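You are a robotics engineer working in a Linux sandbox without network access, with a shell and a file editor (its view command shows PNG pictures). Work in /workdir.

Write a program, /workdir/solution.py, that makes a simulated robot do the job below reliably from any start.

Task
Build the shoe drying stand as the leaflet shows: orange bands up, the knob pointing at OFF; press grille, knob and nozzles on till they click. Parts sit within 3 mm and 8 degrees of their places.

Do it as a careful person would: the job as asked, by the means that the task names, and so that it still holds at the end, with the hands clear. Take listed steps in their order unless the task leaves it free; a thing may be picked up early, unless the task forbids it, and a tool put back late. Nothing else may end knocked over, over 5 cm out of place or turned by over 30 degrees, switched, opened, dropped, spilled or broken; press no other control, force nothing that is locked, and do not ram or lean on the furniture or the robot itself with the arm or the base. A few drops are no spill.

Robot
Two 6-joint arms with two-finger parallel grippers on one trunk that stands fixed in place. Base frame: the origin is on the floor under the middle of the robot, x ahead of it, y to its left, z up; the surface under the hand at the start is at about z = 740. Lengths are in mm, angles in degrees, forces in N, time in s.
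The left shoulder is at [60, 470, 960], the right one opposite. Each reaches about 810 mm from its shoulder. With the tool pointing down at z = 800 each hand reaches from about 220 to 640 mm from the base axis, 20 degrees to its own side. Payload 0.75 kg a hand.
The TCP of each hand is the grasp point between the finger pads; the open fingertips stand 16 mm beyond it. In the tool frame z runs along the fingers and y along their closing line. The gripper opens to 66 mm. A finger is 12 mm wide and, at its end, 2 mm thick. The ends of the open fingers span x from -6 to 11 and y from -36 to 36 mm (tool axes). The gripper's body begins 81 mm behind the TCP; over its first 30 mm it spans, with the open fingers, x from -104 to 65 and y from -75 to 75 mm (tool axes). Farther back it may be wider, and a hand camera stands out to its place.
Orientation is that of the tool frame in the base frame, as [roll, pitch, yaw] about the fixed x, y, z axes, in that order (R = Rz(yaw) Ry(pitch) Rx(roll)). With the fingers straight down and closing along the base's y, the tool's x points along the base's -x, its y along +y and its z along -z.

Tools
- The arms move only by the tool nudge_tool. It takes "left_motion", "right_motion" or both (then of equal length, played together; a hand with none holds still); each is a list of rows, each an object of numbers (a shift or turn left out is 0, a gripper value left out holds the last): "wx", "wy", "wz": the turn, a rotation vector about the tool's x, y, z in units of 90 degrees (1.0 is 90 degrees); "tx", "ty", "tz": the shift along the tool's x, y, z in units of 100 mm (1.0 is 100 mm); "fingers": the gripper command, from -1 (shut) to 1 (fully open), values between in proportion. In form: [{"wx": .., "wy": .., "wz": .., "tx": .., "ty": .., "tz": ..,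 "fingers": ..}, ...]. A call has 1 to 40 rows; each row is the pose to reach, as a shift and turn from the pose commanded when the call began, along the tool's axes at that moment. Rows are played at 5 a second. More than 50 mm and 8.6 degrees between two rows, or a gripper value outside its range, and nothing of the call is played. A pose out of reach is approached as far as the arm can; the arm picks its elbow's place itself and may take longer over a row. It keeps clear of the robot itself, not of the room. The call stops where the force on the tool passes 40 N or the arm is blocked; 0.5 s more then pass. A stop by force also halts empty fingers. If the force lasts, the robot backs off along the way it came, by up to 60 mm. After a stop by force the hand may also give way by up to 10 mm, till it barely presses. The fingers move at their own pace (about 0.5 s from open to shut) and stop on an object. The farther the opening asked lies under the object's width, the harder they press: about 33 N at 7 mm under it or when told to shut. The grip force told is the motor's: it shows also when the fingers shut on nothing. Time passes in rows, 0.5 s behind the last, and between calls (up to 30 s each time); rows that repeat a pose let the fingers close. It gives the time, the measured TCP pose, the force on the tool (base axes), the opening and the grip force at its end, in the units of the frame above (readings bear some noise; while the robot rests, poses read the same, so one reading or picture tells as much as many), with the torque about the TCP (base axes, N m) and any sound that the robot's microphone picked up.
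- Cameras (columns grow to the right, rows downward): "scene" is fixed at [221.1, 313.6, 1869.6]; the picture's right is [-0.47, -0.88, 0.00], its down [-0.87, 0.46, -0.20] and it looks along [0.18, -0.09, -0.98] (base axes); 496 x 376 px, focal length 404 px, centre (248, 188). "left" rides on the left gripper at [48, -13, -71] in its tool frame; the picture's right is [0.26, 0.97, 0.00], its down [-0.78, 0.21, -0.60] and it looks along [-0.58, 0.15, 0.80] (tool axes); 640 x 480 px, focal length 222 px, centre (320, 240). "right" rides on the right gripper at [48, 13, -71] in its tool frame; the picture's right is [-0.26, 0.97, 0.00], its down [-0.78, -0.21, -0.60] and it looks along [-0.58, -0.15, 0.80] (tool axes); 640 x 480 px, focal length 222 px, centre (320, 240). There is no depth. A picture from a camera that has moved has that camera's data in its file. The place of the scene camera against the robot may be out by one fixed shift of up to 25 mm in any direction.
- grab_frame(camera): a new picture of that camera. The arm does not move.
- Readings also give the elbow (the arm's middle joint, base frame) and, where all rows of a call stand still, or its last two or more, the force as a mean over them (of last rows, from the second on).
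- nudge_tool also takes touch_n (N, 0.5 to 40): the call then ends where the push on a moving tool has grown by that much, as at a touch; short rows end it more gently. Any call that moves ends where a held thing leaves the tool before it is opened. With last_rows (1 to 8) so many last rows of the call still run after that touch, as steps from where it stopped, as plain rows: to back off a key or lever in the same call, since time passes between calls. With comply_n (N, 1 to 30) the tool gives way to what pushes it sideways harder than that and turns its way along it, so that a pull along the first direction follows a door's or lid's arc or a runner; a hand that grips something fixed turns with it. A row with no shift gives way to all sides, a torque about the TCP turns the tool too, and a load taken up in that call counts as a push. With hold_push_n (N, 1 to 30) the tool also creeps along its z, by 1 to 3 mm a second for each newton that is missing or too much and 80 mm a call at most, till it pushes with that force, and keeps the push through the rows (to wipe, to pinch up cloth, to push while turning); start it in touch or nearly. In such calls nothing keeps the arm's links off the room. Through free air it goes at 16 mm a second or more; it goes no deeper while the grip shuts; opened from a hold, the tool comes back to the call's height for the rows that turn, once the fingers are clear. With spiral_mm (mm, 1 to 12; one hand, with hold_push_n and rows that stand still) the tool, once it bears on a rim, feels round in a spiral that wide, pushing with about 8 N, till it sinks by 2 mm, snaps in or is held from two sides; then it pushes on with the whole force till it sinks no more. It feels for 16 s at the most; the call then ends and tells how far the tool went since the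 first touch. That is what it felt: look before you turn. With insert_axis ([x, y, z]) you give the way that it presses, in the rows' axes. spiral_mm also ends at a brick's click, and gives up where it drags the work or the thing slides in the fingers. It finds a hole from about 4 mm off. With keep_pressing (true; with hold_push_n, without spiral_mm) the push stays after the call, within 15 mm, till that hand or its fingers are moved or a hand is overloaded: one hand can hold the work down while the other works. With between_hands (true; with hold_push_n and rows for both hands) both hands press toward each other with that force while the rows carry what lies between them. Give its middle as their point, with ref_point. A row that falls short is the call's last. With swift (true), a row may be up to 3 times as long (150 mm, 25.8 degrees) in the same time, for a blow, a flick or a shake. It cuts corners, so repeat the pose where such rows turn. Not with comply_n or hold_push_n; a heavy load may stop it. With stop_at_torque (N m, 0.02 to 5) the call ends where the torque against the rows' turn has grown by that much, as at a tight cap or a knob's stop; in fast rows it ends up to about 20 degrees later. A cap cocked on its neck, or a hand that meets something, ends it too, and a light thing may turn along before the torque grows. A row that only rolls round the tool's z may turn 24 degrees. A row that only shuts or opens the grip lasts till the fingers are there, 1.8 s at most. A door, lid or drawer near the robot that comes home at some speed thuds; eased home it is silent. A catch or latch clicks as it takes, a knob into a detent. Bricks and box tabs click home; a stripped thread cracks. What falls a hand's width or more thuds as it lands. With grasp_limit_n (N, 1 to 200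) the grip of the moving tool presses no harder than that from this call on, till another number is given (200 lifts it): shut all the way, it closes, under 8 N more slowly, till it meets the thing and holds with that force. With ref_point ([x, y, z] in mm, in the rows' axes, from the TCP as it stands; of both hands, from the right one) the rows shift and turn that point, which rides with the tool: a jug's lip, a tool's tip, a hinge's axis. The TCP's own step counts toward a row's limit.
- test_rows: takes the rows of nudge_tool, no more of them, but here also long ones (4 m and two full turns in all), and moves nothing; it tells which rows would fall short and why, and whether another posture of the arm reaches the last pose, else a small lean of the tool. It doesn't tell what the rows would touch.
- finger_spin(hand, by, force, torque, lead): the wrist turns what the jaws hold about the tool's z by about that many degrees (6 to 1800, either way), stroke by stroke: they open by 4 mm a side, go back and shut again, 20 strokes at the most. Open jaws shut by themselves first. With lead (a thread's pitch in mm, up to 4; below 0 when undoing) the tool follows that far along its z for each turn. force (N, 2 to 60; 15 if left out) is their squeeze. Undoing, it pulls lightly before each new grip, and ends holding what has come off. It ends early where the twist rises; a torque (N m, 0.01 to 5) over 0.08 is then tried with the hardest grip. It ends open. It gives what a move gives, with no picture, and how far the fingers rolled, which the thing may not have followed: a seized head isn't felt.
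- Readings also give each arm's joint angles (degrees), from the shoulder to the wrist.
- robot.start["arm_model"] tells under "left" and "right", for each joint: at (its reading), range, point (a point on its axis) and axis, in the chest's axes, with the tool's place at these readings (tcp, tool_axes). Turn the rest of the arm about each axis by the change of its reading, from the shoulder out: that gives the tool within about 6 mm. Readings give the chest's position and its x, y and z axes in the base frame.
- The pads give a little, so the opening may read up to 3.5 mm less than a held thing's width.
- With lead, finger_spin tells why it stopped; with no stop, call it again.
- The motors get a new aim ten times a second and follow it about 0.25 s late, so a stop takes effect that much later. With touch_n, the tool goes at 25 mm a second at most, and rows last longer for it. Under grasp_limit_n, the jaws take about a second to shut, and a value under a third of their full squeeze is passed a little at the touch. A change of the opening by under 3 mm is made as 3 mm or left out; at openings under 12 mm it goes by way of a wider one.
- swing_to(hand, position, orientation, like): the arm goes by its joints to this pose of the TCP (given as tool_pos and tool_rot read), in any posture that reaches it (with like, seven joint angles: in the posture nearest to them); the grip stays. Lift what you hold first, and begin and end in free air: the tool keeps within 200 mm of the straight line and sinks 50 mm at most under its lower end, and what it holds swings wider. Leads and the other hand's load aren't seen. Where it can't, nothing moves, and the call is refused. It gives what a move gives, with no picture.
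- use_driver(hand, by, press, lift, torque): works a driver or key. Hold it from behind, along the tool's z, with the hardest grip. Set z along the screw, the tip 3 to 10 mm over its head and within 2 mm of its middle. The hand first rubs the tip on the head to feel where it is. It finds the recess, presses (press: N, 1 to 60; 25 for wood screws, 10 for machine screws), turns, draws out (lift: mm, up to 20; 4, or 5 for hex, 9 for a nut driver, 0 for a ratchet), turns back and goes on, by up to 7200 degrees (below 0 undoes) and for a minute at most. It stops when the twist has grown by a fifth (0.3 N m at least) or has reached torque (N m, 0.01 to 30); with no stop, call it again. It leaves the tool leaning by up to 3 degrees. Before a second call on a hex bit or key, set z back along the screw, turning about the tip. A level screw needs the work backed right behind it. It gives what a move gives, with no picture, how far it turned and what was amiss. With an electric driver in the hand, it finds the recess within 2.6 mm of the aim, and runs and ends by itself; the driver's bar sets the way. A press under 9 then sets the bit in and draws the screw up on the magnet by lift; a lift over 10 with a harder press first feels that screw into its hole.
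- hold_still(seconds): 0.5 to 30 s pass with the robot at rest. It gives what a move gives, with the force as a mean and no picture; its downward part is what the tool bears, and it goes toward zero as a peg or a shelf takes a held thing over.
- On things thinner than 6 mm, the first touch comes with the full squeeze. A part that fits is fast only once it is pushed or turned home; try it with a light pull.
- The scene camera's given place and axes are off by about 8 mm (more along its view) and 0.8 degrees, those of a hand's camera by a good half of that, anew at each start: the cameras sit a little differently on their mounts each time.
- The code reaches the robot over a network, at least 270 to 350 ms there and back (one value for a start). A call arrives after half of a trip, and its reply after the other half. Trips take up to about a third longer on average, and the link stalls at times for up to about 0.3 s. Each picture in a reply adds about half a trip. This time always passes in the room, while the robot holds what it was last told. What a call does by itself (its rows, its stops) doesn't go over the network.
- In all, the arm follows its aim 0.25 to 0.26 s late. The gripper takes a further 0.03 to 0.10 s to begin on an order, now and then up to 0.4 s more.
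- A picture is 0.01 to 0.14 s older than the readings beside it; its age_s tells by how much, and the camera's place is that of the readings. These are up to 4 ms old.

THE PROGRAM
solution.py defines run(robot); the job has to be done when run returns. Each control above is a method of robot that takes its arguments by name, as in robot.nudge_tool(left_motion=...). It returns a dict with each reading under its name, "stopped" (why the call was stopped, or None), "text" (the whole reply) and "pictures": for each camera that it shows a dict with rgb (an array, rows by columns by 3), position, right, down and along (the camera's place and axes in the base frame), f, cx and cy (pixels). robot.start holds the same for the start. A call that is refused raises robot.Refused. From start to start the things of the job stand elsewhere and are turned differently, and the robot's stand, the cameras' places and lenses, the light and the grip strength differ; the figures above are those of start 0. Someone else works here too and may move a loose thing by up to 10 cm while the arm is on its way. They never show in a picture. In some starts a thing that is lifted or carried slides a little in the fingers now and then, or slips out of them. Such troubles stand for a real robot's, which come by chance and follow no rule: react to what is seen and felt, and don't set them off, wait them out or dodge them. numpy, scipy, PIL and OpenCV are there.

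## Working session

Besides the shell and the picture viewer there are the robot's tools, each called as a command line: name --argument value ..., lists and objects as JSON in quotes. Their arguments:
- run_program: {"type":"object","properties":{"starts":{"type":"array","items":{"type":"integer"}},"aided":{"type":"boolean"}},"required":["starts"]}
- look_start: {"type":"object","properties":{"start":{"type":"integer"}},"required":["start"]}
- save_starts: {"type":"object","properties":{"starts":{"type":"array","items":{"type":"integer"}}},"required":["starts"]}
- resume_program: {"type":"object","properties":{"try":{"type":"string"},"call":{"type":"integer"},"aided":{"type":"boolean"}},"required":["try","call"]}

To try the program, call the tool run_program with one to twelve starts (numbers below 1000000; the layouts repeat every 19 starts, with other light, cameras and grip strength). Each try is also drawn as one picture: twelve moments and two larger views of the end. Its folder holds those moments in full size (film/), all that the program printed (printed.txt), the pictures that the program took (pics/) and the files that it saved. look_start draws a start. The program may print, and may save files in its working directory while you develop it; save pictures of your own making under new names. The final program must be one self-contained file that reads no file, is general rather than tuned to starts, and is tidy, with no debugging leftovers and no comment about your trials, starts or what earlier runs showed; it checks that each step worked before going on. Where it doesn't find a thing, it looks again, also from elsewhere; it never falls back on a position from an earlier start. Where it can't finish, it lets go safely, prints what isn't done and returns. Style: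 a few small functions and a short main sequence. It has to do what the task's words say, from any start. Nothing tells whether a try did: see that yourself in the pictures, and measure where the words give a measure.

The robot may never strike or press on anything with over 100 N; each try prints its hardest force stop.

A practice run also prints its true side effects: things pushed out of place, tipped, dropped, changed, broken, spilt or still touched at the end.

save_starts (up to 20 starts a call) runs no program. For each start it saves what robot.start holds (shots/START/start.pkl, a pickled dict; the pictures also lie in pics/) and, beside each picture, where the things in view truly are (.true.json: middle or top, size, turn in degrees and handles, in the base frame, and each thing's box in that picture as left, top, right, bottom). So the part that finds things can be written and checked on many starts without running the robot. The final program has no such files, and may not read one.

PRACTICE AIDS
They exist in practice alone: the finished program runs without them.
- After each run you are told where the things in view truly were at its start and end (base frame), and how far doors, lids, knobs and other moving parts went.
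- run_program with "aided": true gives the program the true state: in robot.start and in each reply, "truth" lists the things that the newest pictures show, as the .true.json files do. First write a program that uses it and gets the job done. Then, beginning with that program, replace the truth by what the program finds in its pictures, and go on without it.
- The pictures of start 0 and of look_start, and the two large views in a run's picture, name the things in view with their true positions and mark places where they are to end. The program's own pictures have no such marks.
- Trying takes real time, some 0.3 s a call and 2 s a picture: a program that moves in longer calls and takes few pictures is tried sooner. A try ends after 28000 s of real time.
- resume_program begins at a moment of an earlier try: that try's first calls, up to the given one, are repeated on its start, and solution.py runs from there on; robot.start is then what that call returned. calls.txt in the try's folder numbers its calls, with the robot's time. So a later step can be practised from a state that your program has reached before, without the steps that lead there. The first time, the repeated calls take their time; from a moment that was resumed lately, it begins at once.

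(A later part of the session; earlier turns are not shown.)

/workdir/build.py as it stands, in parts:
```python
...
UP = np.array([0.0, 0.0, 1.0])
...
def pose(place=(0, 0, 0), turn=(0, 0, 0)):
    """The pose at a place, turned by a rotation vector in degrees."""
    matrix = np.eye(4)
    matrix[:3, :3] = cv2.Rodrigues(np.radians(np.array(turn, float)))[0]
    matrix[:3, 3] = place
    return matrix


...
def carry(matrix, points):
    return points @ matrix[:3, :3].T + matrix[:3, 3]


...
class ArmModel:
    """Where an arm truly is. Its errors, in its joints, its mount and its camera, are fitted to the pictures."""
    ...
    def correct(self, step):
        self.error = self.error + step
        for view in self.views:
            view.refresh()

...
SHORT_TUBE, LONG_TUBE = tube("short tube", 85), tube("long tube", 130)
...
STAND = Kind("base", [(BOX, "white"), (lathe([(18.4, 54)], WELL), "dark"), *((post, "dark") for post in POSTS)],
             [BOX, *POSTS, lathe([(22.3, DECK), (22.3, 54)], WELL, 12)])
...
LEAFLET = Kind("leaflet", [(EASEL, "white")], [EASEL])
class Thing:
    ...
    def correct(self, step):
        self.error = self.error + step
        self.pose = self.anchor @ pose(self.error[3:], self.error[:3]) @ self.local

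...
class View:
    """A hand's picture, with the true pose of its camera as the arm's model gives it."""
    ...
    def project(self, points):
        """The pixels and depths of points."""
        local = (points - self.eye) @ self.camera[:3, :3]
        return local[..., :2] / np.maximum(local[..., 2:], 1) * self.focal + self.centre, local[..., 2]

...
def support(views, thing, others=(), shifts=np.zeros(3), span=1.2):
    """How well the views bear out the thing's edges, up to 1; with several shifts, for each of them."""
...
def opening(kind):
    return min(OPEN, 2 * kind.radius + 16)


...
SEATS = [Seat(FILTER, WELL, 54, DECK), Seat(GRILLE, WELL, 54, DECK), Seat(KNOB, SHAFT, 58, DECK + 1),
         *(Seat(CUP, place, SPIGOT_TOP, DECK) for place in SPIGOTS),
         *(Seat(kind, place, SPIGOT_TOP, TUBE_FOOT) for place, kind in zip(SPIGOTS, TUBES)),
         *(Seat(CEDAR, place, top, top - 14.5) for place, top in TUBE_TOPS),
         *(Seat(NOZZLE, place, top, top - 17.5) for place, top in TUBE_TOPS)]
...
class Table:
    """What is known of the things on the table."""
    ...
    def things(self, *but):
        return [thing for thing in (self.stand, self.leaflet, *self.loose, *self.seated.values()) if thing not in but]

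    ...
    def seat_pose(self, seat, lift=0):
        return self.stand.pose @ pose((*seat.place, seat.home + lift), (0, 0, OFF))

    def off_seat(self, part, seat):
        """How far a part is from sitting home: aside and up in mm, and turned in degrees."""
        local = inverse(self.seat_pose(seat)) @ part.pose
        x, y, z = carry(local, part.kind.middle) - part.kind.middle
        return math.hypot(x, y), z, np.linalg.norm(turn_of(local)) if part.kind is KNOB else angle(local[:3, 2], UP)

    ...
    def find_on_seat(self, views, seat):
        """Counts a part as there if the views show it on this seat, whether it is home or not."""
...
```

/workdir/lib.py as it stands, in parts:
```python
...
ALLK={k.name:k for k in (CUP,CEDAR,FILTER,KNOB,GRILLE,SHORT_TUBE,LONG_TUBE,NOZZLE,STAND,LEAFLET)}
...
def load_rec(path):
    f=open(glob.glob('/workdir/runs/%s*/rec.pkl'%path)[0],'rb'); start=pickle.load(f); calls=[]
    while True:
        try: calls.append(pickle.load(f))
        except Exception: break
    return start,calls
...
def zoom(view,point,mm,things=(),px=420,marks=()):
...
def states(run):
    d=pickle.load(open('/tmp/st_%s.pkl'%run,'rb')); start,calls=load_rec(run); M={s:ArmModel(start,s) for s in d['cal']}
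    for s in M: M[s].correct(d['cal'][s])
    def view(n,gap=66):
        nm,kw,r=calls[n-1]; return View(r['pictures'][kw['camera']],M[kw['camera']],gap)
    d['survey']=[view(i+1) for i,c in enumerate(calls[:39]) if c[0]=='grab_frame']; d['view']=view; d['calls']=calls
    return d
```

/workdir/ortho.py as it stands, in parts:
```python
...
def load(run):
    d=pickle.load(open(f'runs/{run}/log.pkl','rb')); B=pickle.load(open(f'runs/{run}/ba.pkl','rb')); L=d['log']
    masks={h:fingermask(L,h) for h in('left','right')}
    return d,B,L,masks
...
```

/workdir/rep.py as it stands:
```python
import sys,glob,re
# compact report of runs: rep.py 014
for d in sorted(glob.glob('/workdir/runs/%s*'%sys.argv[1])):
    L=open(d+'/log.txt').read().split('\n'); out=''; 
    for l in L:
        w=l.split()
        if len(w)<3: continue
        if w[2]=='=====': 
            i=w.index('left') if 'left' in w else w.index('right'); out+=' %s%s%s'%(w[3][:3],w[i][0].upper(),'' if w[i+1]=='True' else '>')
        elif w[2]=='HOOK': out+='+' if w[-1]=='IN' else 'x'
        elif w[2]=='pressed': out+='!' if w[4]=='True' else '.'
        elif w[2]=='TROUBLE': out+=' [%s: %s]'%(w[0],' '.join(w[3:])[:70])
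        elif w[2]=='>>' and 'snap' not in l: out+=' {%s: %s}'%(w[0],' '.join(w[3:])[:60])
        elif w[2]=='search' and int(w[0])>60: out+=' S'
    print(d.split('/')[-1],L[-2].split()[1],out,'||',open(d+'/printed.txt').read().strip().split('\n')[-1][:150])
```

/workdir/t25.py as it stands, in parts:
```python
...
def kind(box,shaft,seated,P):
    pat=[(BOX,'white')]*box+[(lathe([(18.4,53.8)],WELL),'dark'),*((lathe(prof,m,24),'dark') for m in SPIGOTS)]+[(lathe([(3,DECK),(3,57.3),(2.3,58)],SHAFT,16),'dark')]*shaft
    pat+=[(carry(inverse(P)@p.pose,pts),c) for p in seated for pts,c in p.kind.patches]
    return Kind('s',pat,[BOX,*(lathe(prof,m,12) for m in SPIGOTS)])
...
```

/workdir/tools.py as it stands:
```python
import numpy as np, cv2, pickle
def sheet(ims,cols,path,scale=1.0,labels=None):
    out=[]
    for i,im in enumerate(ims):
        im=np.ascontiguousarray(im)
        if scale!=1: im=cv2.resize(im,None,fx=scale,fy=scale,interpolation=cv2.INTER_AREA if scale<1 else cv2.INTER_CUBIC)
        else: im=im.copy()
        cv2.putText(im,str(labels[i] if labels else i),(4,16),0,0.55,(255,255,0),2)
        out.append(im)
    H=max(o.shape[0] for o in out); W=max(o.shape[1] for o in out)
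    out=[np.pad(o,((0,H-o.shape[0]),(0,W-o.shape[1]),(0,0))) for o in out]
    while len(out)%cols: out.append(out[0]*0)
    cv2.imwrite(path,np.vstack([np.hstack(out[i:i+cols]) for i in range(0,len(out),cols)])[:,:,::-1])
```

```bash
cd /workdir; for k in 25 24; do grep "EXP\|observer\|TROUBLE\|tilt\|HOOK" runs/018_start$k/log.txt | grep -A200 -B1 -m1 observer | cut -d' ' -f3- | cut -c1-120; done
```

```text
tilt 120 0.84 5.16
observer [393.44 137.9  945.22]
EXP 3 A 0 [ 4.9 -0.8  5.6] [ 5.  -0.6 -0.5] [-2.6 -0.2 -0.4] [ 0.3 -0.7 -5. ] IN
EXP 3 B 0 [1.2 0.1 6.4] [ 1.5  0.6 -0. ] [-1.  -0.8 -0.2] [0.3 1.5 0.6] FAIL
EXP 3 C 0 [ 2.5 -0.1  5.3] [2.6 1.5 0.7] [-6.4 -0.5  0.1] [-1.6 -0.3 -4. ] IN
EXP 3 D 0 [0.4 0.8 6.2] [3.3 1.5 4.9] [-1.1 -0.7  5.2] [-1.1  0.4  0.2] FAIL
EXP 3 A 3 [3.7 2.9 5.9] [4.2 3.2 1.8] [-0.3  2.1  2. ] [1.1 3.6 0.6] FAIL
EXP 3 B 3 [1.1 2.8 5.6] [2.5 3.5 2.2] [0.9 1.8 1.8] [0.3 3.9 0.5] FAIL
EXP 3 C 3 [2.6 3.7 5.9] [4.8 2.8 1.8] [-3.3  0.7  2.5] [-2.6  3.1 -4.4] IN
EXP 3 D 3 [1.7 3.4 6.2] [3.3 3.7 3.9] [-3.6  2.1  4.9] [-1.   3.4  0.4] FAIL
EXP 3 A -3 [ 3.3 -3.1  6.7] [ 4.2 -3.1  0.7] [-1.2 -2.1  0.6] [-0.5 -2.2 -4.9] IN
EXP 3 B -3 [ 1.4 -1.5  5.9] [ 1.9 -1.1  0.5] [-3.2 -2.  -0.5] [-0.4 -1.8 -4.7] IN
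EXP 3 C -3 [ 2.6 -3.   5.7] [ 2.8 -2.1  0.6] [-5.9 -3.1  1. ] [-4.4 -2.8 -4.4] IN
EXP 3 D -3 [ 1.9 -2.7  6.6] [ 2.3 -3.1  0.9] [-4.9 -4.1 -1.9] [-3.5 -2.5 -3.9] IN
EXP 3 A 1.50 [5.1 0.7 7. ] [5.2 0.9 1.2] [-4.   0.4 -2.1] [ 0.5  1.6 -4. ] IN
EXP 3 B 1.50 [1.3 2.  6.1] [2.2 1.9 1.4] [-1.  -0.5  1.2] [0.7 2.7 0.5] FAIL
EXP 3 C 1.50 [3.7 1.3 4.5] [4.1 1.8 1.2] [-4.7 -1.2  2.1] [-3.9  1.6 -3.8] IN
EXP 3 D 1.50 [2.1 1.7 7.5] [3.1 1.2 2.6] [-6.4 -0.4  1.8] [-2.3  1.3 -3.2] FAIL
EXP 3 A -1.50 [ 3.8 -1.7  6.8] [ 4.  -1.4 -0.6] [-3.7 -2.  -1. ] [-0.8 -1.3 -4.3] IN
EXP 3 B -1.50 [ 0.7 -0.8  5.6] [ 1.1 -1.2 -0.5] [-4.1 -1.8 -0.4] [-0.3 -1.4 -4.2] IN
EXP 3 C -1.50 [ 3.7 -1.9  6.4] [ 3.8 -1.7  0.1] [-5.9 -2.8 -1. ] [-3.  -1.8 -4.3] IN
EXP 3 D -1.50 [ 1.6 -1.6  5.4] [ 1.6 -0.4 -0.2] [-6.1 -2.  -0.9] [-3.3 -1.5 -4.2] IN
EXP 3 A 0 [ 4.3 -0.3  4.4] [ 4.2 -0.5 -1.2] [-2.7 -0.3 -1. ] [ 0.3 -0.6 -5. ] IN
EXP 3 B 0 [ 1.8 -0.2  5.7] [2.1 0.3 0.5] [-1.5 -0.1 -0.5] [0.6 0.7 0.1] FAIL
EXP 3 C 0 [3.6 0.1 5.7] [4.3 0.2 1.2] [-6.7 -0.5 -1.3] [-2.6 -0.3 -4.3] IN
EXP 3 D 0 [1.7 0.2 7.1] [1.8 0.3 1.4] [-6.4 -1.1 -0.8] [-3.4 -0.3 -4.3] IN
tilt -60 0.85 5.28
HOOK nozzle 0 [ 5.3 -0.8  9.5] [-0.7 -3.4  4.6] [-0.  -1.4 -0.2] FAIL
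tilt -60 0.61 5.53
HOOK nozzle 0 [ 5.  -0.7  8.6] [-2.3 -1.2 -1.3] [-0.  -0.1 -4.5] IN
tilt -80 0.51 5.49
observer [423.16 203.89 943.44]
EXP 1 A 0 [ 5.3 -0.1  6.3] [ 5.7  0.5 -1.5] [-1.1  0.2  0. ] [ 0.8 -1.2 -5. ] IN
EXP 1 B 0 [1.4 0.3 6.7] [ 2.   0.6 -1.7] [-2.3 -0.2 -1.9] [ 0.2 -1.  -4.7] IN
EXP 1 C 0 [3.8 0.9 6.2] [4.2 0.8 0.6] [-3.5  0.8 -1.1] [-2.2 -1.  -4.8] IN
EXP 1 D 0 [2.5 1.3 6.2] [3.1 1.5 0.6] [-3.5  0.1 -0.7] [-2.8 -1.5 -3.9] IN
EXP 1 A 3 [5.4 2.8 6.5] [ 4.8  3.  -0.2] [ 0.4  1.7 -0.1] [-0.2 -0.2  0.5] FAIL
EXP 1 B 3 [1.4 2.8 7.2] [2.6 2.8 0.6] [-0.3  1.7  1. ] [-1.3  0.3  0.3] FAIL
EXP 1 C 3 [4.  3.  7.1] [ 4.1  3.4 -0.2] [-3.6  1.9  0. ] [-2.9  1.3 -4.2] IN
EXP 1 D 3 [3.2 2.7 7.1] [3.4 1.2 2.8] [-0.4  0.3  3.3] [-1.2 -0.2  0.7] FAIL
EXP 1 A -3 [ 4.5 -3.1  7.3] [ 5.3 -2.1 -0.3] [-1.5 -3.5  0.5] [-0.3 -3.2 -4.5] IN
EXP 1 B -3 [ 3.4 -2.3  6.7] [ 4.2 -3.2  1.3] [ 2.5 -3.7  1.4] [ 1.4 -4.7  0.6] FAIL
EXP 1 C -3 [ 3.5 -2.5  6.7] [ 3.8 -3.1  0.5] [-3.2 -3.1 -0.8] [-2.2 -3.3 -4.4] IN
EXP 1 D -3 [ 2.8 -3.   7.1] [ 2.7 -3.6  2.5] [ 0.  -4.3  3.2] [-0.6 -5.1  0.6] FAIL
EXP 1 A 1.50 [4.1 2.4 6. ] [4.5 1.3 0.3] [-0.   1.6  1.1] [-0.6 -0.5  0.1] FAIL
EXP 1 B 1.50 [2.6 0.3 7.3] [ 3.   0.7 -0. ] [-1.7  0.6 -0.8] [-0.1 -0.1 -4.5] IN
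EXP 1 C 1.50 [4.8 0.6 5.6] [ 4.7  1.7 -0.8] [-3.3  1.1 -0.6] [-1.  -0.3 -4.6] IN
EXP 1 D 1.50 [4.4 1.2 5.6] [3.3 1.6 0.2] [-2.9  0.9  0.5] [-1.6 -0.6 -4.3] IN
EXP 1 A -1.50 [ 5.2 -2.   6.1] [ 4.3 -1.1 -0.8] [-1.5 -2.  -0.1] [-0.2 -1.6 -5.2] IN
EXP 1 B -1.50 [ 1.6 -2.   6.5] [ 3.3 -1.8  1.3] [ 1.3 -2.1  1.4] [ 1.  -2.9  0.8] FAIL
EXP 1 C -1.50 [ 3.4 -2.4  6.3] [ 3.9 -1.6  0.5] [-2.6 -1.4 -0.2] [-1.3 -2.3 -4.4] IN
EXP 1 D -1.50 [ 3.8 -1.3  6.8] [ 3.6 -1.6  0.1] [-3.1 -1.6  0.1] [-1.7 -2.7 -4.1] IN
EXP 1 A 0 [4.9 0.1 6. ] [5.  0.2 0.9] [-3.  -0.1 -0.9] [-0.4 -1.1 -4.8] IN
EXP 1 B 0 [ 2.4 -0.5  7. ] [ 3.1 -0.5 -0.3] [-1.2 -0.6 -0.8] [ 0.9 -1.  -5. ] IN
EXP 1 C 0 [ 2.8 -0.5  6.3] [ 4.  -0.4 -0.2] [-4.1 -1.1 -0.9] [-2.2 -1.4 -4.5] IN
EXP 1 D 0 [3.8 0.  6.2] [3.8 0.3 0.7] [-4.1 -0.3  0.8] [-1.8 -2.  -4.3] IN
tilt -80 0.16 5.84
HOOK nozzle 0 [ 3.  -0.7  6.1] [-2.   0.1 -1.5] [ 0.1 -0.9 -4.5] IN
tilt -60 0.58 5.45
observer [284.43  92.84 930.16]
EXP 0 A 0 [4.5 1.3 4.6] [ 4.7 -0.3  0.4] [-1.7 -1.8 -1.2] [-2.2 -1.1 -0.6] FAIL
EXP 0 B 0 [2.7 0.2 5.9] [ 3.1  0.1 -1. ] [-1.  -1.8 -0.2] [-0.6 -1.3 -4.7] IN
EXP 0 C 0 [3.4 1.3 3.5] [3.5 0.3 0.2] [-2.5 -2.3 -1.3] [-2.2 -2.3 -4.2] IN
EXP 0 D 0 [ 3.  -0.4  5.7] [ 3.   1.2 -1.1] [-2.4 -1.2 -2. ] [-2.7 -1.8 -4.7] IN
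EXP 0 A 3 [4.7 4.2 5.5] [4.4 1.9 1.1] [-1.8  1.5 -1.6] [ 0.   0.4 -4.5] IN
EXP 0 B 3 [2.8 3.7 4. ] [2.9 2.8 0.6] [-0.5 -0.4  0.7] [-0.9 -1.3 -0.6] FAIL
EXP 0 C 3 [3.7 4.1 3.8] [3.9 1.7 1.7] [-3.4 -0.5 -0.4] [-2.7  1.  -4.6] IN
EXP 0 D 3 [2.7 3.6 4.8] [3.1 1.  0.9] [-3.1  0.7 -0.9] [-2.7 -0.1 -4.3] IN
EXP 0 A -3 [ 5.1 -4.   6.2] [ 4.7 -2.5  0.6] [-1.7 -3.7 -0.5] [-1.2 -3.7 -4.4] IN
EXP 0 B -3 [ 1.3 -3.4  6.6] [ 1.9 -3.5  2.4] [ 0.  -4.8  2.2] [-1.6 -5.5  0.9] FAIL
EXP 0 C -3 [ 4.7 -2.2  5.3] [ 4.2 -3.7  0.8] [-0.2 -5.7  1.8] [-0.8 -5.8  1.2] FAIL
EXP 0 D -3 [ 2.6 -3.2  6. ] [ 2.2 -3.9  2.9] [-2.2 -7.1  4.1] [-3.4 -5.3 -0.8] FAIL
EXP 0 A 1.50 [5.3 1.4 6.2] [ 5.3  1.8 -0.9] [-2.5  0.7 -0.8] [ 0.   0.4 -4.9] IN
EXP 0 B 1.50 [1.8 0.1 6.6] [ 2.1  0.2 -0.6] [-3.2 -0.1 -0.9] [-0.   0.3 -4.3] IN
EXP 0 C 1.50 [4.  0.6 6.2] [4.  0.6 1.5] [-3.9 -1.3 -1.2] [-2.8  0.6 -5.1] IN
EXP 0 D 1.50 [2.8 2.1 6.9] [2.6 0.6 1.6] [-1.5 -3.3  0.9] [-3.2 -0.5 -4.4] IN
EXP 0 A -1.50 [ 5.1 -2.4  5.7] [ 4.9 -2.8  0.5] [-0.2 -2.5  0.3] [-1.  -1.4 -4.9] IN
EXP 0 B -1.50 [ 1.9 -2.9  6.5] [ 2.1 -3.   1.4] [ 0.6 -4.1  1.8] [-0.2 -5.2 -0.6] FAIL
EXP 0 C -1.50 [ 3.1 -1.8  7. ] [ 3.2 -2.1  0.8] [-0.1 -4.2  1.4] [-0.8 -3.7  1.1] FAIL
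EXP 0 D -1.50 [ 2.3 -1.9  6.2] [ 2.7 -2.7  2.5] [ 0.  -5.2  2.1] [-3.3 -2.3 -4.5] IN
EXP 0 A 0 [ 4.8 -0.7  6.2] [ 4.6 -0.4  0.6] [-2.9 -0.9 -1. ] [-1.1 -0.1 -4.9] IN
EXP 0 B 0 [ 1.6 -0.8  6.5] [ 2.4 -0.3 -0.6] [-3.1 -1.4 -1.3] [-1.1 -1.3 -4.4] IN
EXP 0 C 0 [ 4.  -0.1  7.6] [ 4.3 -0.4 -0.2] [-3.9 -1.8 -1.2] [-3.5 -1.5 -4.8] IN
EXP 0 D 0 [2.9 0.1 6.5] [ 3.  -0.8  4.7] [ 0.6 -5.6  3.8] [-1.3 -3.3 -0.2] FAIL
tilt 120 0.63 5.37
HOOK nozzle 0 [ 4.3 -0.1  7.7] [-1.4 -1.2 -0.8] [-0.2 -0.6 -5. ] IN
tilt -160 0.96 5.05
observer [433.   146.07 947.47]
EXP 2 A 0 [3.7 0.5 4.5] [ 3.9 -0.2 -1.4] [-2.7  0.6  0.1] [-0.7 -0.7 -5. ] IN
EXP 2 B 0 [ 1.2 -0.5  5.8] [ 2.1 -0.4 -0.8] [-3.2 -0.   0.5] [-0.4 -0.3 -4.5] IN
EXP 2 C 0 [ 2.9 -0.5  5.8] [ 3.4 -0.5 -0.3] [-6.7 -0.   1. ] [-4.3 -1.4 -4.6] IN
EXP 2 D 0 [ 2.3 -0.8  5.5] [ 2.1 -0.3 -0.3] [-5.8 -0.1  1.3] [-4.2 -0.6 -4.8] IN
EXP 2 A 3 [3.8 2.8 6.1] [ 4.5  2.5 -0.4] [-4.   3.1 -0.1] [-0.4  1.6 -4.4] IN
EXP 2 B 3 [1.2 2.4 6.5] [2.5 2.2 0.5] [-2.3  2.5  1.2] [ 1.3  2.1 -0.7] FAIL
EXP 2 C 3 [3.  2.4 6.2] [4.  2.6 1.3] [-6.   3.2  2.7] [-2.   1.1 -1. ] FAIL
EXP 2 D 3 [2.5 2.5 6. ] [3.7 2.5 2.6] [-5.1  3.4  3.6] [-1.8  2.2 -0.5] FAIL
EXP 2 A -3 [ 4.6 -3.8  6.1] [ 5.4 -3.2  0.6] [-2.3 -3.4  0.7] [-0.2 -1.9 -4.7] IN
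EXP 2 B -3 [ 2.1 -3.1  6. ] [ 3.1 -2.5 -0.8] [-2.4 -4.3 -0.5] [-0.1 -4.  -4.4] IN
EXP 2 C -3 [ 3.3 -3.6  6.4] [ 4.2 -2.9  0.6] [-6.5 -2.6  1.1] [-3.3 -3.9 -4.3] IN
EXP 2 D -3 [ 2.3 -3.5  5.7] [ 3.8 -3.2  2.2] [-5.  -2.2  3.3] [-3.6 -3.2 -4.2] IN
EXP 2 A 1.50 [4.1 1.5 5.2] [ 4.9  0.9 -0.3] [-2.7  1.7 -0.2] [-0.1  0.6 -5. ] IN
EXP 2 B 1.50 [1.8 0.9 6. ] [ 3.   0.5 -0.7] [-3.1  1.8 -0.2] [-0.6  0.5 -4.7] IN
EXP 2 C 1.50 [3.3 0.8 5.9] [ 3.9  1.1 -0.3] [-6.5  0.4  0.7] [-3.   1.1 -4.5] IN
EXP 2 D 1.50 [2.6 1.1 6.1] [2.2 1.4 0.3] [-6.3  1.8  1.3] [-3.5  0.9 -4.5] IN
EXP 2 A -1.50 [ 4.  -1.7  6. ] [ 4.6 -1.8 -0.3] [-2.1 -1.1  0.8] [ 0.2 -1.5 -4.2] IN
EXP 2 B -1.50 [ 2.5 -1.5  6.4] [ 3.4 -1.4  0.6] [-2.3 -0.8  1.2] [ 1.7 -2.2  1.9] FAIL
EXP 2 C -1.50 [ 3.5 -1.5  5.6] [ 3.7 -1.4 -0.8] [-6.2 -1.2  1.1] [-3.  -2.3 -3.9] IN
EXP 2 D -1.50 [ 2.3 -1.6  5.8] [ 2.8 -1.8  0.8] [-6.  -1.5  1.3] [-2.7 -1.4 -4.1] IN
EXP 2 A 0 [ 4.2 -0.7  6.1] [ 4.9 -0.4  0.2] [-1.3 -0.7  0.8] [-0.1 -1.1 -4.4] IN
EXP 2 B 0 [ 2.2 -0.3  5.5] [ 2.4 -0.   0.3] [-2.7  0.6 -0.3] [-0.3 -0.6 -4. ] IN
EXP 2 C 0 [ 3.2 -0.2  5.5] [ 3.7 -0.   0.2] [-6.3 -0.3  0.6] [-3. -1. -4.] IN
EXP 2 D 0 [ 2.1 -1.2  6.2] [ 2.3 -1.1  0.2] [-6.4 -0.5  0.8] [-3.2 -0.7 -4.1] IN
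tilt -140 0.00 6.09
HOOK nozzle 0 [ 3.7 -0.2  6.1] [-2.4 -0.1 -0.3] [-0.4 -2.1 -4. ] IN
```

```bash
cd /workdir && cat > t37.py <<'EOF'
from lib import *
ims=[]
for run,i,tag in (('018_start25',3,'C0'),('018_start25',3,'D0'),('018_start24',0,'C-3')):
    d=pickle.load(open('runs/%s/shots.pkl'%run,'rb')); start,calls=load_rec(run); M={s:ArmModel(start,s) for s in d['cal']}
    for s in M: M[s].correct(d['cal'][s])
    row=[]
    for n,t,k,side,P,stand,seated in d['shots']:
        if k==i and t[:-1]==tag and len(row)<3:
            v=View(calls[n-1][2]['pictures'][side],M[side],66); im=zoom(v,P[:3,3],45,px=400)
            up=v.project(P[:3,3]+UP)[0]-v.project(P[:3,3])[0]; R=cv2.getRotationMatrix2D((200,200),math.degrees(math.atan2(up[0],-up[1])),1)
            row.append(cv2.warpAffine(im,R,(400,400)))
    ims.append(np.hstack(row))
cv2.imwrite('/tmp/a.png',np.vstack(ims)[...,::-1])
EOF
rm -f /tmp/a.png; python t37.py
```

```text
(no output)
```

View /tmp/a.png

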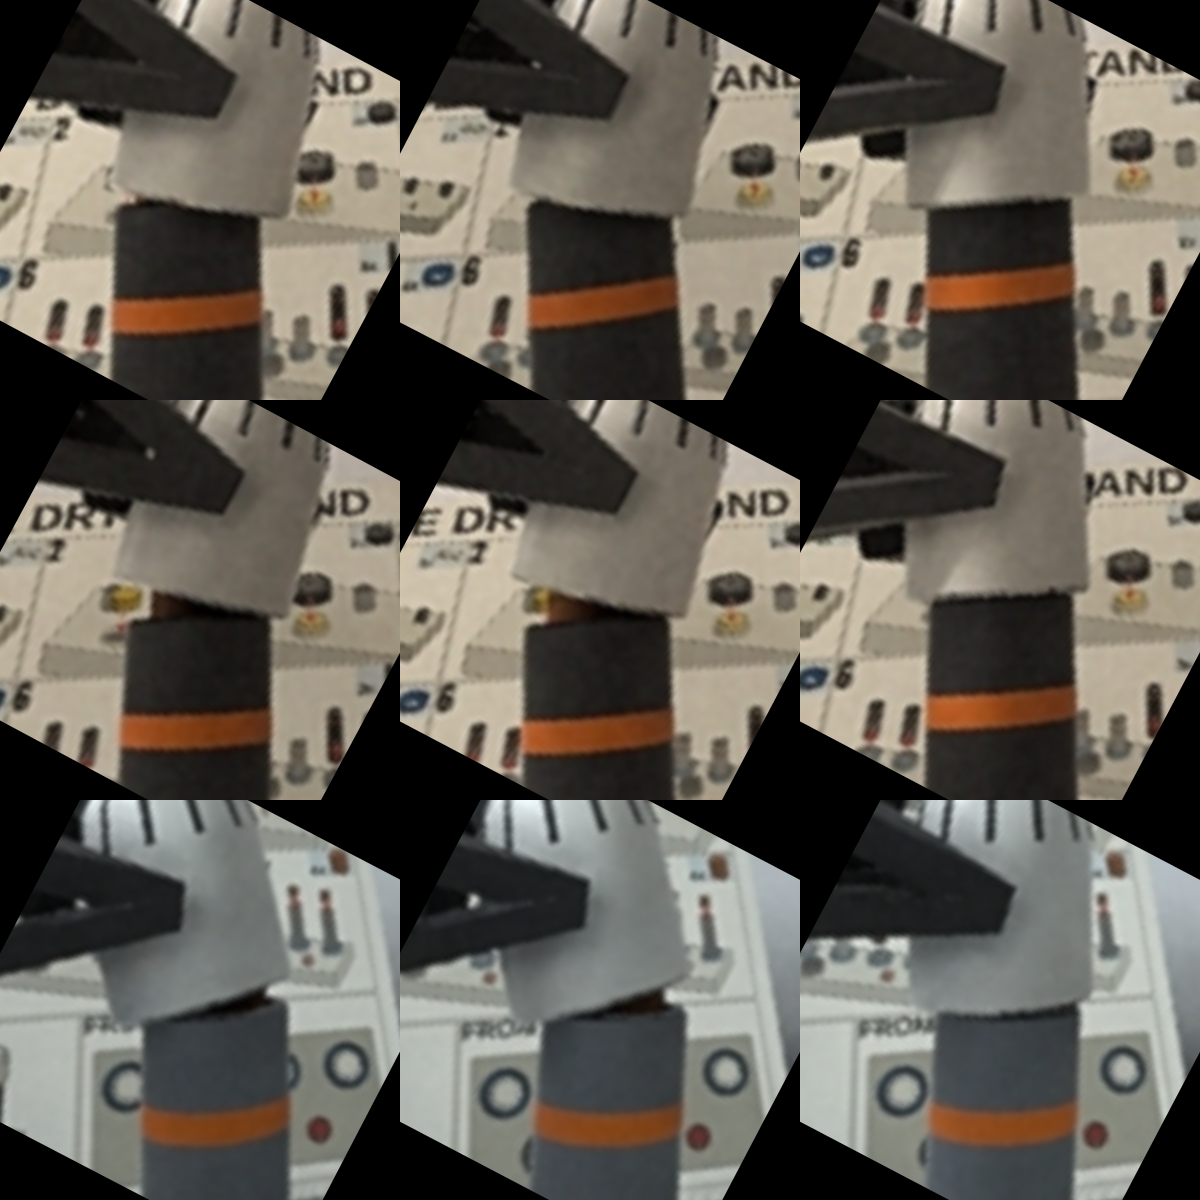

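```bash
cd /workdir; python rep.py 018 | cut -c1-200; grep -h "HOOK" runs/018_*/log.txt | grep -v nozzle | cut -d' ' -f3- ; echo; grep -h "HOOK" runs/016_*/log.txt | grep -v nozzle | grep -A1 FAIL | cut -d' ' -f3-; sed -n '/^1[5-9][0-9] /p' runs/016_start24/log.txt | grep -v HOOK | head -24 | cut -c1-120
```

```text
018_start24 t1456  driR+. driL+. shoR+. lonR> lonL+. cedR+. cedL+. cedL... nozR> nozL+! nozL+.! || 
018_start25 t1328  driL+. driL+. lonL+. shoL+. cedL+. cedL+. nozLx+.! nozL+! || 
HOOK drip cup 0 [ 3.8 -1.1  6.8] [-0.8 -0.1 -0.8] [-0.2  0.5 -6.9] IN
HOOK drip cup 0 [4.1 0.5 6.2] [-0.8 -0.6 -0.1] [ 0.3  0.2 -7. ] IN
HOOK short tube 0 [ 4.6 -1.   6.1] [-0.5  0.1 -1.9] [-0.3  0.1 -7.9] IN
HOOK long tube 0 [4.4 0.2 5.1] [ 1.3 -2.  -4.2] [ 1.3 -2.  -9.6] IN
HOOK cedar insert 0 [-3.3  0.4  6.7] [ 1.5  0.8 -0.6] [ 0.9  1.  -7.5] IN
HOOK cedar insert 0 [-3.9  0.8  4.8] [ 1.8  0.9 -0.4] [ 0.8 -0.6 -8.7] IN
HOOK drip cup 0 [ 4.  -0.1  5.6] [-0.6 -0.3 -0.6] [-0.7  0.9 -6.7] IN
HOOK drip cup 0 [4.  0.2 7.7] [-0.9 -0.2 -1.9] [-0.8 -0.5 -8. ] IN
HOOK long tube 0 [3.8 2.  5.7] [ 0.6  1.7 -3.3] [ 0.7  1.7 -8.4] IN
HOOK short tube 0 [ 4.  -1.4  7.3] [-0.9 -0.7 -1.3] [-0.5 -0.8 -7.7] IN
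HOOK cedar insert 0 [-2.9  0.   6.3] [ 1.9 -0.3 -0.1] [ 0.5  0.4 -7.5] IN
HOOK cedar insert 0 [-3.8  0.8  5.7] [ 1.5  0.2 -1.6] [ 0.5  1.3 -8.8] IN

HOOK knob 0 [5.  0.2 9.4] [3.  1.  0.2] [-2.8  2.2  0.6] FAIL
HOOK knob 0 [5.7 1.4 8.9] [3.6 1.4 0.6] [-2.5  2.5  1.2] FAIL
HOOK knob 1.30 [4.9 2.3 8. ] [2.6 2.1 1. ] [-2.9  4.   1.4] FAIL
HOOK knob -1.30 [ 5.3 -1.2  8.4] [-0.8 -1.  -1.8] [-1.  -1.4 -6.2] IN
--
HOOK filter 0 [-3.   0.8  9.1] [2.3 0.6 1.4] [ 3.9 -0.  -1.5] FAIL
HOOK filter 0 [-4.8 -0.1  9.3] [ 1.6 -0.1 -0.3] [ 0.6 -0.3 -4.9] IN
--
HOOK drip cup 0 [ 3.9 -1.   8. ] [-1.1 -0.6  0.9] [-0.9 -0.  -2.1] FAIL
HOOK drip cup 0 [ 4.4 -0.7  7.9] [-0.7 -0.2  0.9] [-1.3 -0.4 -1. ] FAIL
HOOK drip cup 1.30 [3.5 1.7 9.5] [-1.6  0.6  0.8] [-0.7 -0.2 -2.3] FAIL
HOOK drip cup -1.30 [ 4.  -2.   8.1] [-1.1 -0.7  1.2] [-0.4 -0.1 -2.5] FAIL
HOOK drip cup 2.40 [3.5 2.8 9.6] [-1.1  0.7  0.7] [-1.  -0.1 -2.2] FAIL
HOOK drip cup -2.40 [ 3.3 -1.7  8.5] [-0.7 -0.6  0.3] [-1.  -0.4 -1.8] FAIL
HOOK drip cup 0 [ 4.  -0.3  8.8] [-0.5 -0.6  0.4] [ 0.2 -0.5 -6.3] IN
--
HOOK filter 0 [-3.3  0.7  9.2] [ 2.  -0.5  1.1] [ 3.9 -1.  -1.1] FAIL
HOOK filter 0 [-4.4  1.4  9.7] [ 0.9 -0.7 -0.5] [ 1.  -0.7 -6.6] IN
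--
HOOK drip cup 0 [ 5.3 -0.8  8.5] [-0.7  0.3 -0.1] [-1.   0.4 -2.7] FAIL
HOOK drip cup 0 [ 2.2 -1.1 10.9] [ 0.3 -1.  -1.7] [ 1.4 -0.  -6.2] IN
151 t399 stand [-0.13 -0.83  0.82] 0.95
151 t399 on seat [ 0.02  0.01  0.   -0.01 -0.02 -0.03 -0.03 -0.03 -0.06] [ 0. -0.  0.]
151 t399 search drip cup [np.float64(0.92), np.float64(0.32), np.float64(0.31), np.float64(0.25), np.float64(0.24), np.f
151 t399 ===== drip cup right True 1.08 39.00 39.00
153 t409 refit [-0.    0.59  0.31] 0.85
155 t412 refit [-0.   -0.11  0.03] 0.89
158 t417 closed [ 0.37 -0.2  -0.59] 52.80
158 t417 tilt 0 0.11 12.48
161 t429 in hand [-0.46 -1.39 -0.03] [-0.34  0.08  0.12] 0.86 0 0
161 t429 stand [-0.06  0.5  -0.21] 0.75
165 t439 tilt 0 0.16 12.84
167 t441 in hand [-0.2  -0.09  0.22] [ 0.33 -0.14 -0.12] 0.87 0 0
167 t441 stand [ 0.03  0.   -0.46] 0.76
171 t451 tilt 0 0.18 12.70
173 t453 in hand [-0.14 -0.02  0.21] [-0.25  0.14  0.23] 0.87 0 0
173 t453 stand [-0.03 -0.11  0.34] 0.75
177 t463 tilt 0 0.19 12.99
179 t465 in hand [-0.28 -0.37  0.21] [-0.22 -0.1  -0.48] 0.87 0 0
179 t465 stand [-0.    0.12  0.18] 0.74
183 t474 tilt 0 0.21 12.81
185 t477 in hand [-0.01 -0.08  0.21] [0.32 0.1  0.24] 0.87 0 0
185 t477 stand [ 0.04 -0.25 -0.36] 0.73
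189 t486 tilt 0 0.22 12.95
191 t489 in hand [-0.12 -0.95  0.25] [ 0.51 -0.23 -0.41] 0.85 0 0
```

```bash
cd /workdir && cat > t38.py <<'EOF'
# on-seat checks again, with the present code
from lib import *
ims=[]; R=[]
for run in ('016_start24','016_start25','016_start27'):
    d=states(run); log=open('runs/%s/log.txt'%run).read().split('\n')
    for l0,l in zip(log,log[1:]):
        if ' on seat ' not in l or 'pressed' not in l0: continue
        n=int(l.split()[0]); o=max((o for o in d['out'] if o['n']<n),key=lambda o:o['n']); seat=SEATS[o['seat']]
        if len(sys.argv)>1 and seat.kind.name[:3] not in sys.argv[1:]: continue
        T=Table.__new__(Table); T.stand=Thing(STAND,o['stand']); T.leaflet=Thing(LEAFLET,pose((2000,0,0))); T.loose=[]; T.seated={i:Thing(ALLK[k],P) for i,(k,P) in enumerate(o['seated'])}
        v=d['view'](n,opening(seat.kind)); T.find_on_seat([v],seat); p=T.loose[0] if T.loose else None
        r=np.array(T.off_seat(p,seat)) if p else None
        print(run[-2:],n,seat.kind.name,l.split('] [')[-1],'->',r,p and '%.2f'%support([v],p,T.things()))
        if p is None or r[1]>1.9 or r[0]>2: ims.append(zoom(v,carry(T.seat_pose(seat),seat.kind.middle),45,[p] if p else [],px=300))
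ims+=[np.zeros((300,300,3),np.uint8)]*(-len(ims)%5 if ims else 5)
cv2.imwrite('/tmp/a.png',np.vstack([np.hstack(ims[i:i+5]) for i in range(0,len(ims),5)])[...,::-1])
EOF
rm -f /tmp/a.png; python t38.py ced noz | cut -c1-120
```

```text
24 455 cedar insert  1.16 -0.32  0.26] -> [ 1.16 -0.32  0.26] 0.55
24 475 cedar insert 1.5  2.03 0.4 ] -> [1.5  2.03 0.4 ] 0.58
24 493 cedar insert 1.44 0.09 0.25] -> [1.44 0.09 0.25] 0.57
24 511 cedar insert 2.04 6.19 0.4 ] -> [2.04 6.19 0.4 ] 0.60
24 527 cedar insert 1.06 0.9  0.33] -> [1.06 0.9  0.33] 0.57
24 569 nozzle 0.86 0.53 1.65] -> [0.55 0.85 0.9 ] 0.69
24 604 nozzle 0.7  3.67 2.94] -> [0.44 3.58 2.19] 0.45
24 625 nozzle 0.92 2.69 0.78] -> [0.85 2.48 0.69] 0.51
24 644 nozzle 0.45 0.23 1.24] -> [0.36 0.13 0.95] 0.41
24 664 nozzle 0.18 3.61 1.36] -> None None
25 278 cedar insert  0.6  -0.29  0.16] -> [ 0.6  -0.29  0.16] 0.58
25 339 cedar insert  0.33 -0.06  0.41] -> [ 0.33 -0.06  0.41] 0.62
25 356 cedar insert  1.09 -0.16  0.24] -> [ 1.09 -0.16  0.24] 0.59
25 378 cedar insert 1.58 0.48 0.38] -> [1.58 0.48 0.38] 0.57
25 431 nozzle 0.6  0.05 1.12] -> [0.44 0.05 1.04] 0.61
25 481 nozzle 0.39 1.94 1.37] -> [0.48 2.14 1.41] 0.48
25 556 nozzle 1.24 4.86 0.63] -> [1.11 4.62 0.55] 0.49
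25 577 nozzle 0.88 0.08 0.46] -> [0.71 1.54 0.2 ] 0.64
25 611 nozzle  1.2  -0.51  1.22] -> [ 1.3  -0.9   1.22] 0.66
27 349 cedar insert 0.88 0.62 0.11] -> [0.88 0.62 0.11] 0.57
27 367 cedar insert 1.55 1.76 0.5 ] -> [1.55 1.76 0.5 ] 0.66
27 385 cedar insert 1.64 3.49 0.49] -> [1.64 3.49 0.49] 0.57
27 404 cedar insert 1.72 3.51 0.27] -> [1.72 3.51 0.27] 0.57
27 425 cedar insert 1.21 1.12 0.39] -> [1.21 1.12 0.39] 0.57
27 443 cedar insert 2.07 3.52 0.26] -> [2.07 3.52 0.26] 0.56
27 461 cedar insert 2.41 2.96 0.51] -> [2.41 2.96 0.51] 0.55
27 483 cedar insert 2.78 2.67 0.74] -> [2.78 2.67 0.74] 0.56
27 569 nozzle 0.78 0.74 1.93] -> [0.89 0.65 1.89] 0.70
27 589 nozzle 0.63 2.15 1.86] -> [1.69 0.4  1.32] 0.62
27 655 nozzle 0.95 0.28 1.  ] -> [1.03 0.15 0.98] 0.57
27 696 nozzle 0.31 0.48 1.38] -> [0.46 0.24 1.3 ] 0.56
```

View /tmp/a.png

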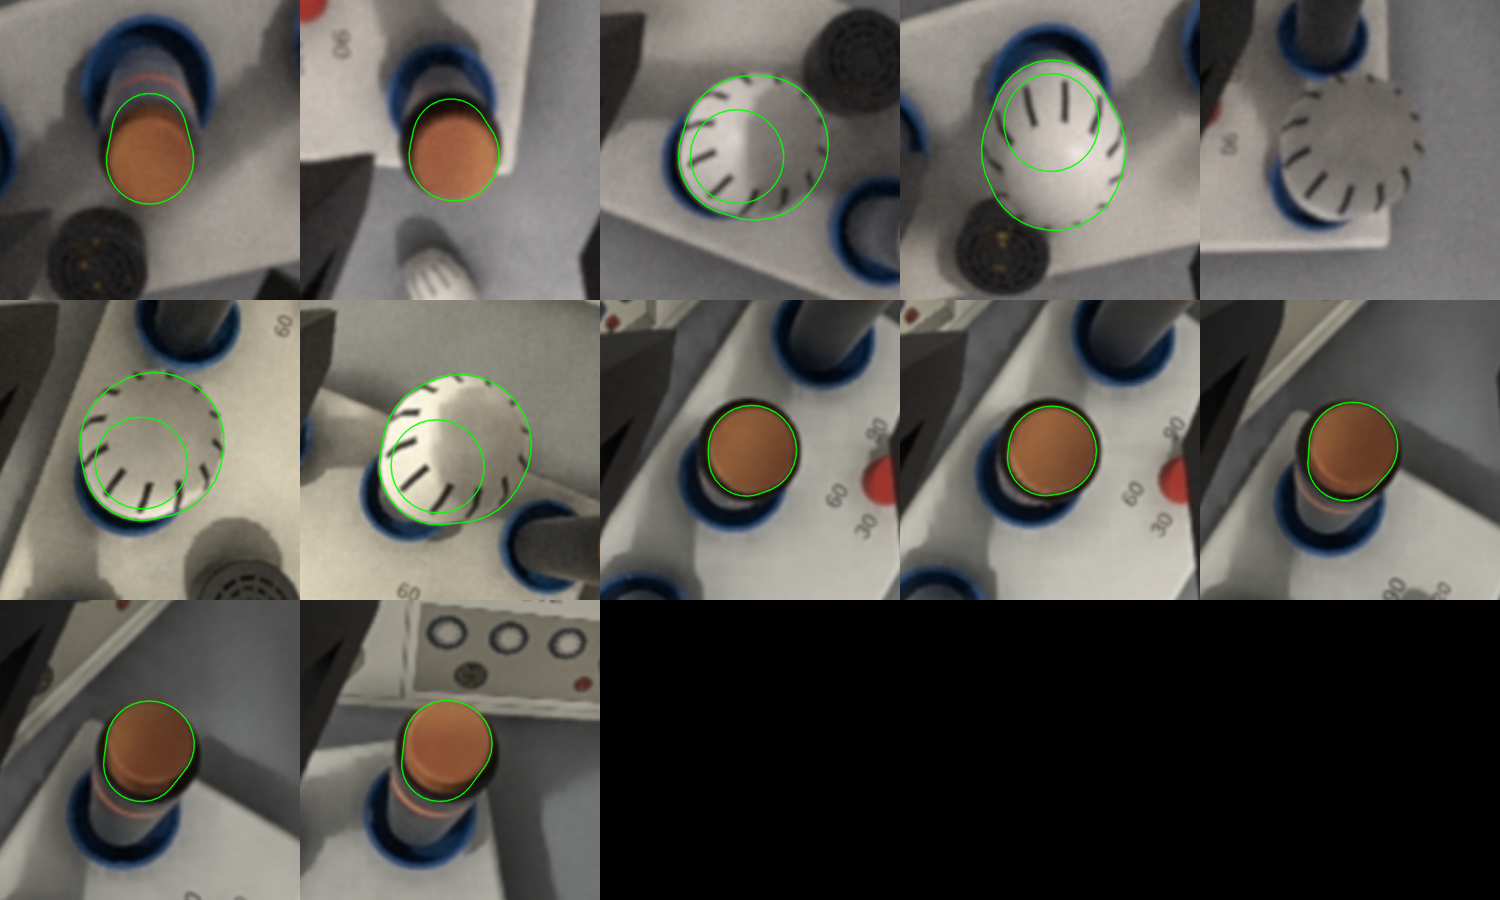

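```bash
cd /workdir && for k in 21 24 25 27; do grep -A40 "===== knob" runs/016_start$k/log.txt | grep -m1 "on seat"; done; grep -h refit runs/016_*/log.txt runs/018_*/log.txt | awk '{print $NF}' | sort -n | head -24 | tr '\n' ' '; cat > t39.py <<'EOF'
from lib import *
run='016_start24'; d=states(run); ims=[]
L=pickle.load(open('/tmp/pk_%s.pkl'%run,'rb'))
for n,name,P,gap,oth in L:
    if name=='short tube':
        v=d['view'](n,gap); t=Thing(SHORT_TUBE,P); oth=[Thing(ALLK[k],Q) for k,Q in oth]; print(n,'%.2f'%support([v],t,oth),P[:3,3]); ims.append(zoom(v,t.middle,70,[t],px=400))
cv2.imwrite('/tmp/a.png',np.hstack(ims[1:5])[...,::-1])
EOF
rm -f /tmp/a.png; python t39.py
```

```text
114 t302 on seat [0.73 0.49 0.18 0.17] [ 0.52 -0.42  1.71]
104 t265 on seat [0.66 0.66 0.47 0.26] [ 0.27 -1.15  1.15]
100 t270 on seat [0.67 0.67 0.33 0.27] [ 0.44 -0.32  1.17]
124 t308 on seat [0.74 0.29 0.26 0.13] [ 1.51 -0.13  2.52]
-0.00 0.00 0.14 0.18 0.22 0.22 0.23 0.28 0.29 0.32 0.32 0.33 0.37 0.38 0.40 0.40 0.41 0.41 0.42 0.43 0.44 0.45 0.47 0.49 264 0.63 [596.69 -48.71 740.  ]
266 0.72 [596.54 -49.17 740.  ]
283 0.14 [567.71 254.85 740.  ]
327 0.18 [568.1  254.58 740.  ]
367 0.40 [568.03 255.2  740.  ]
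370 0.57 [567.92 255.54 740.  ]
```

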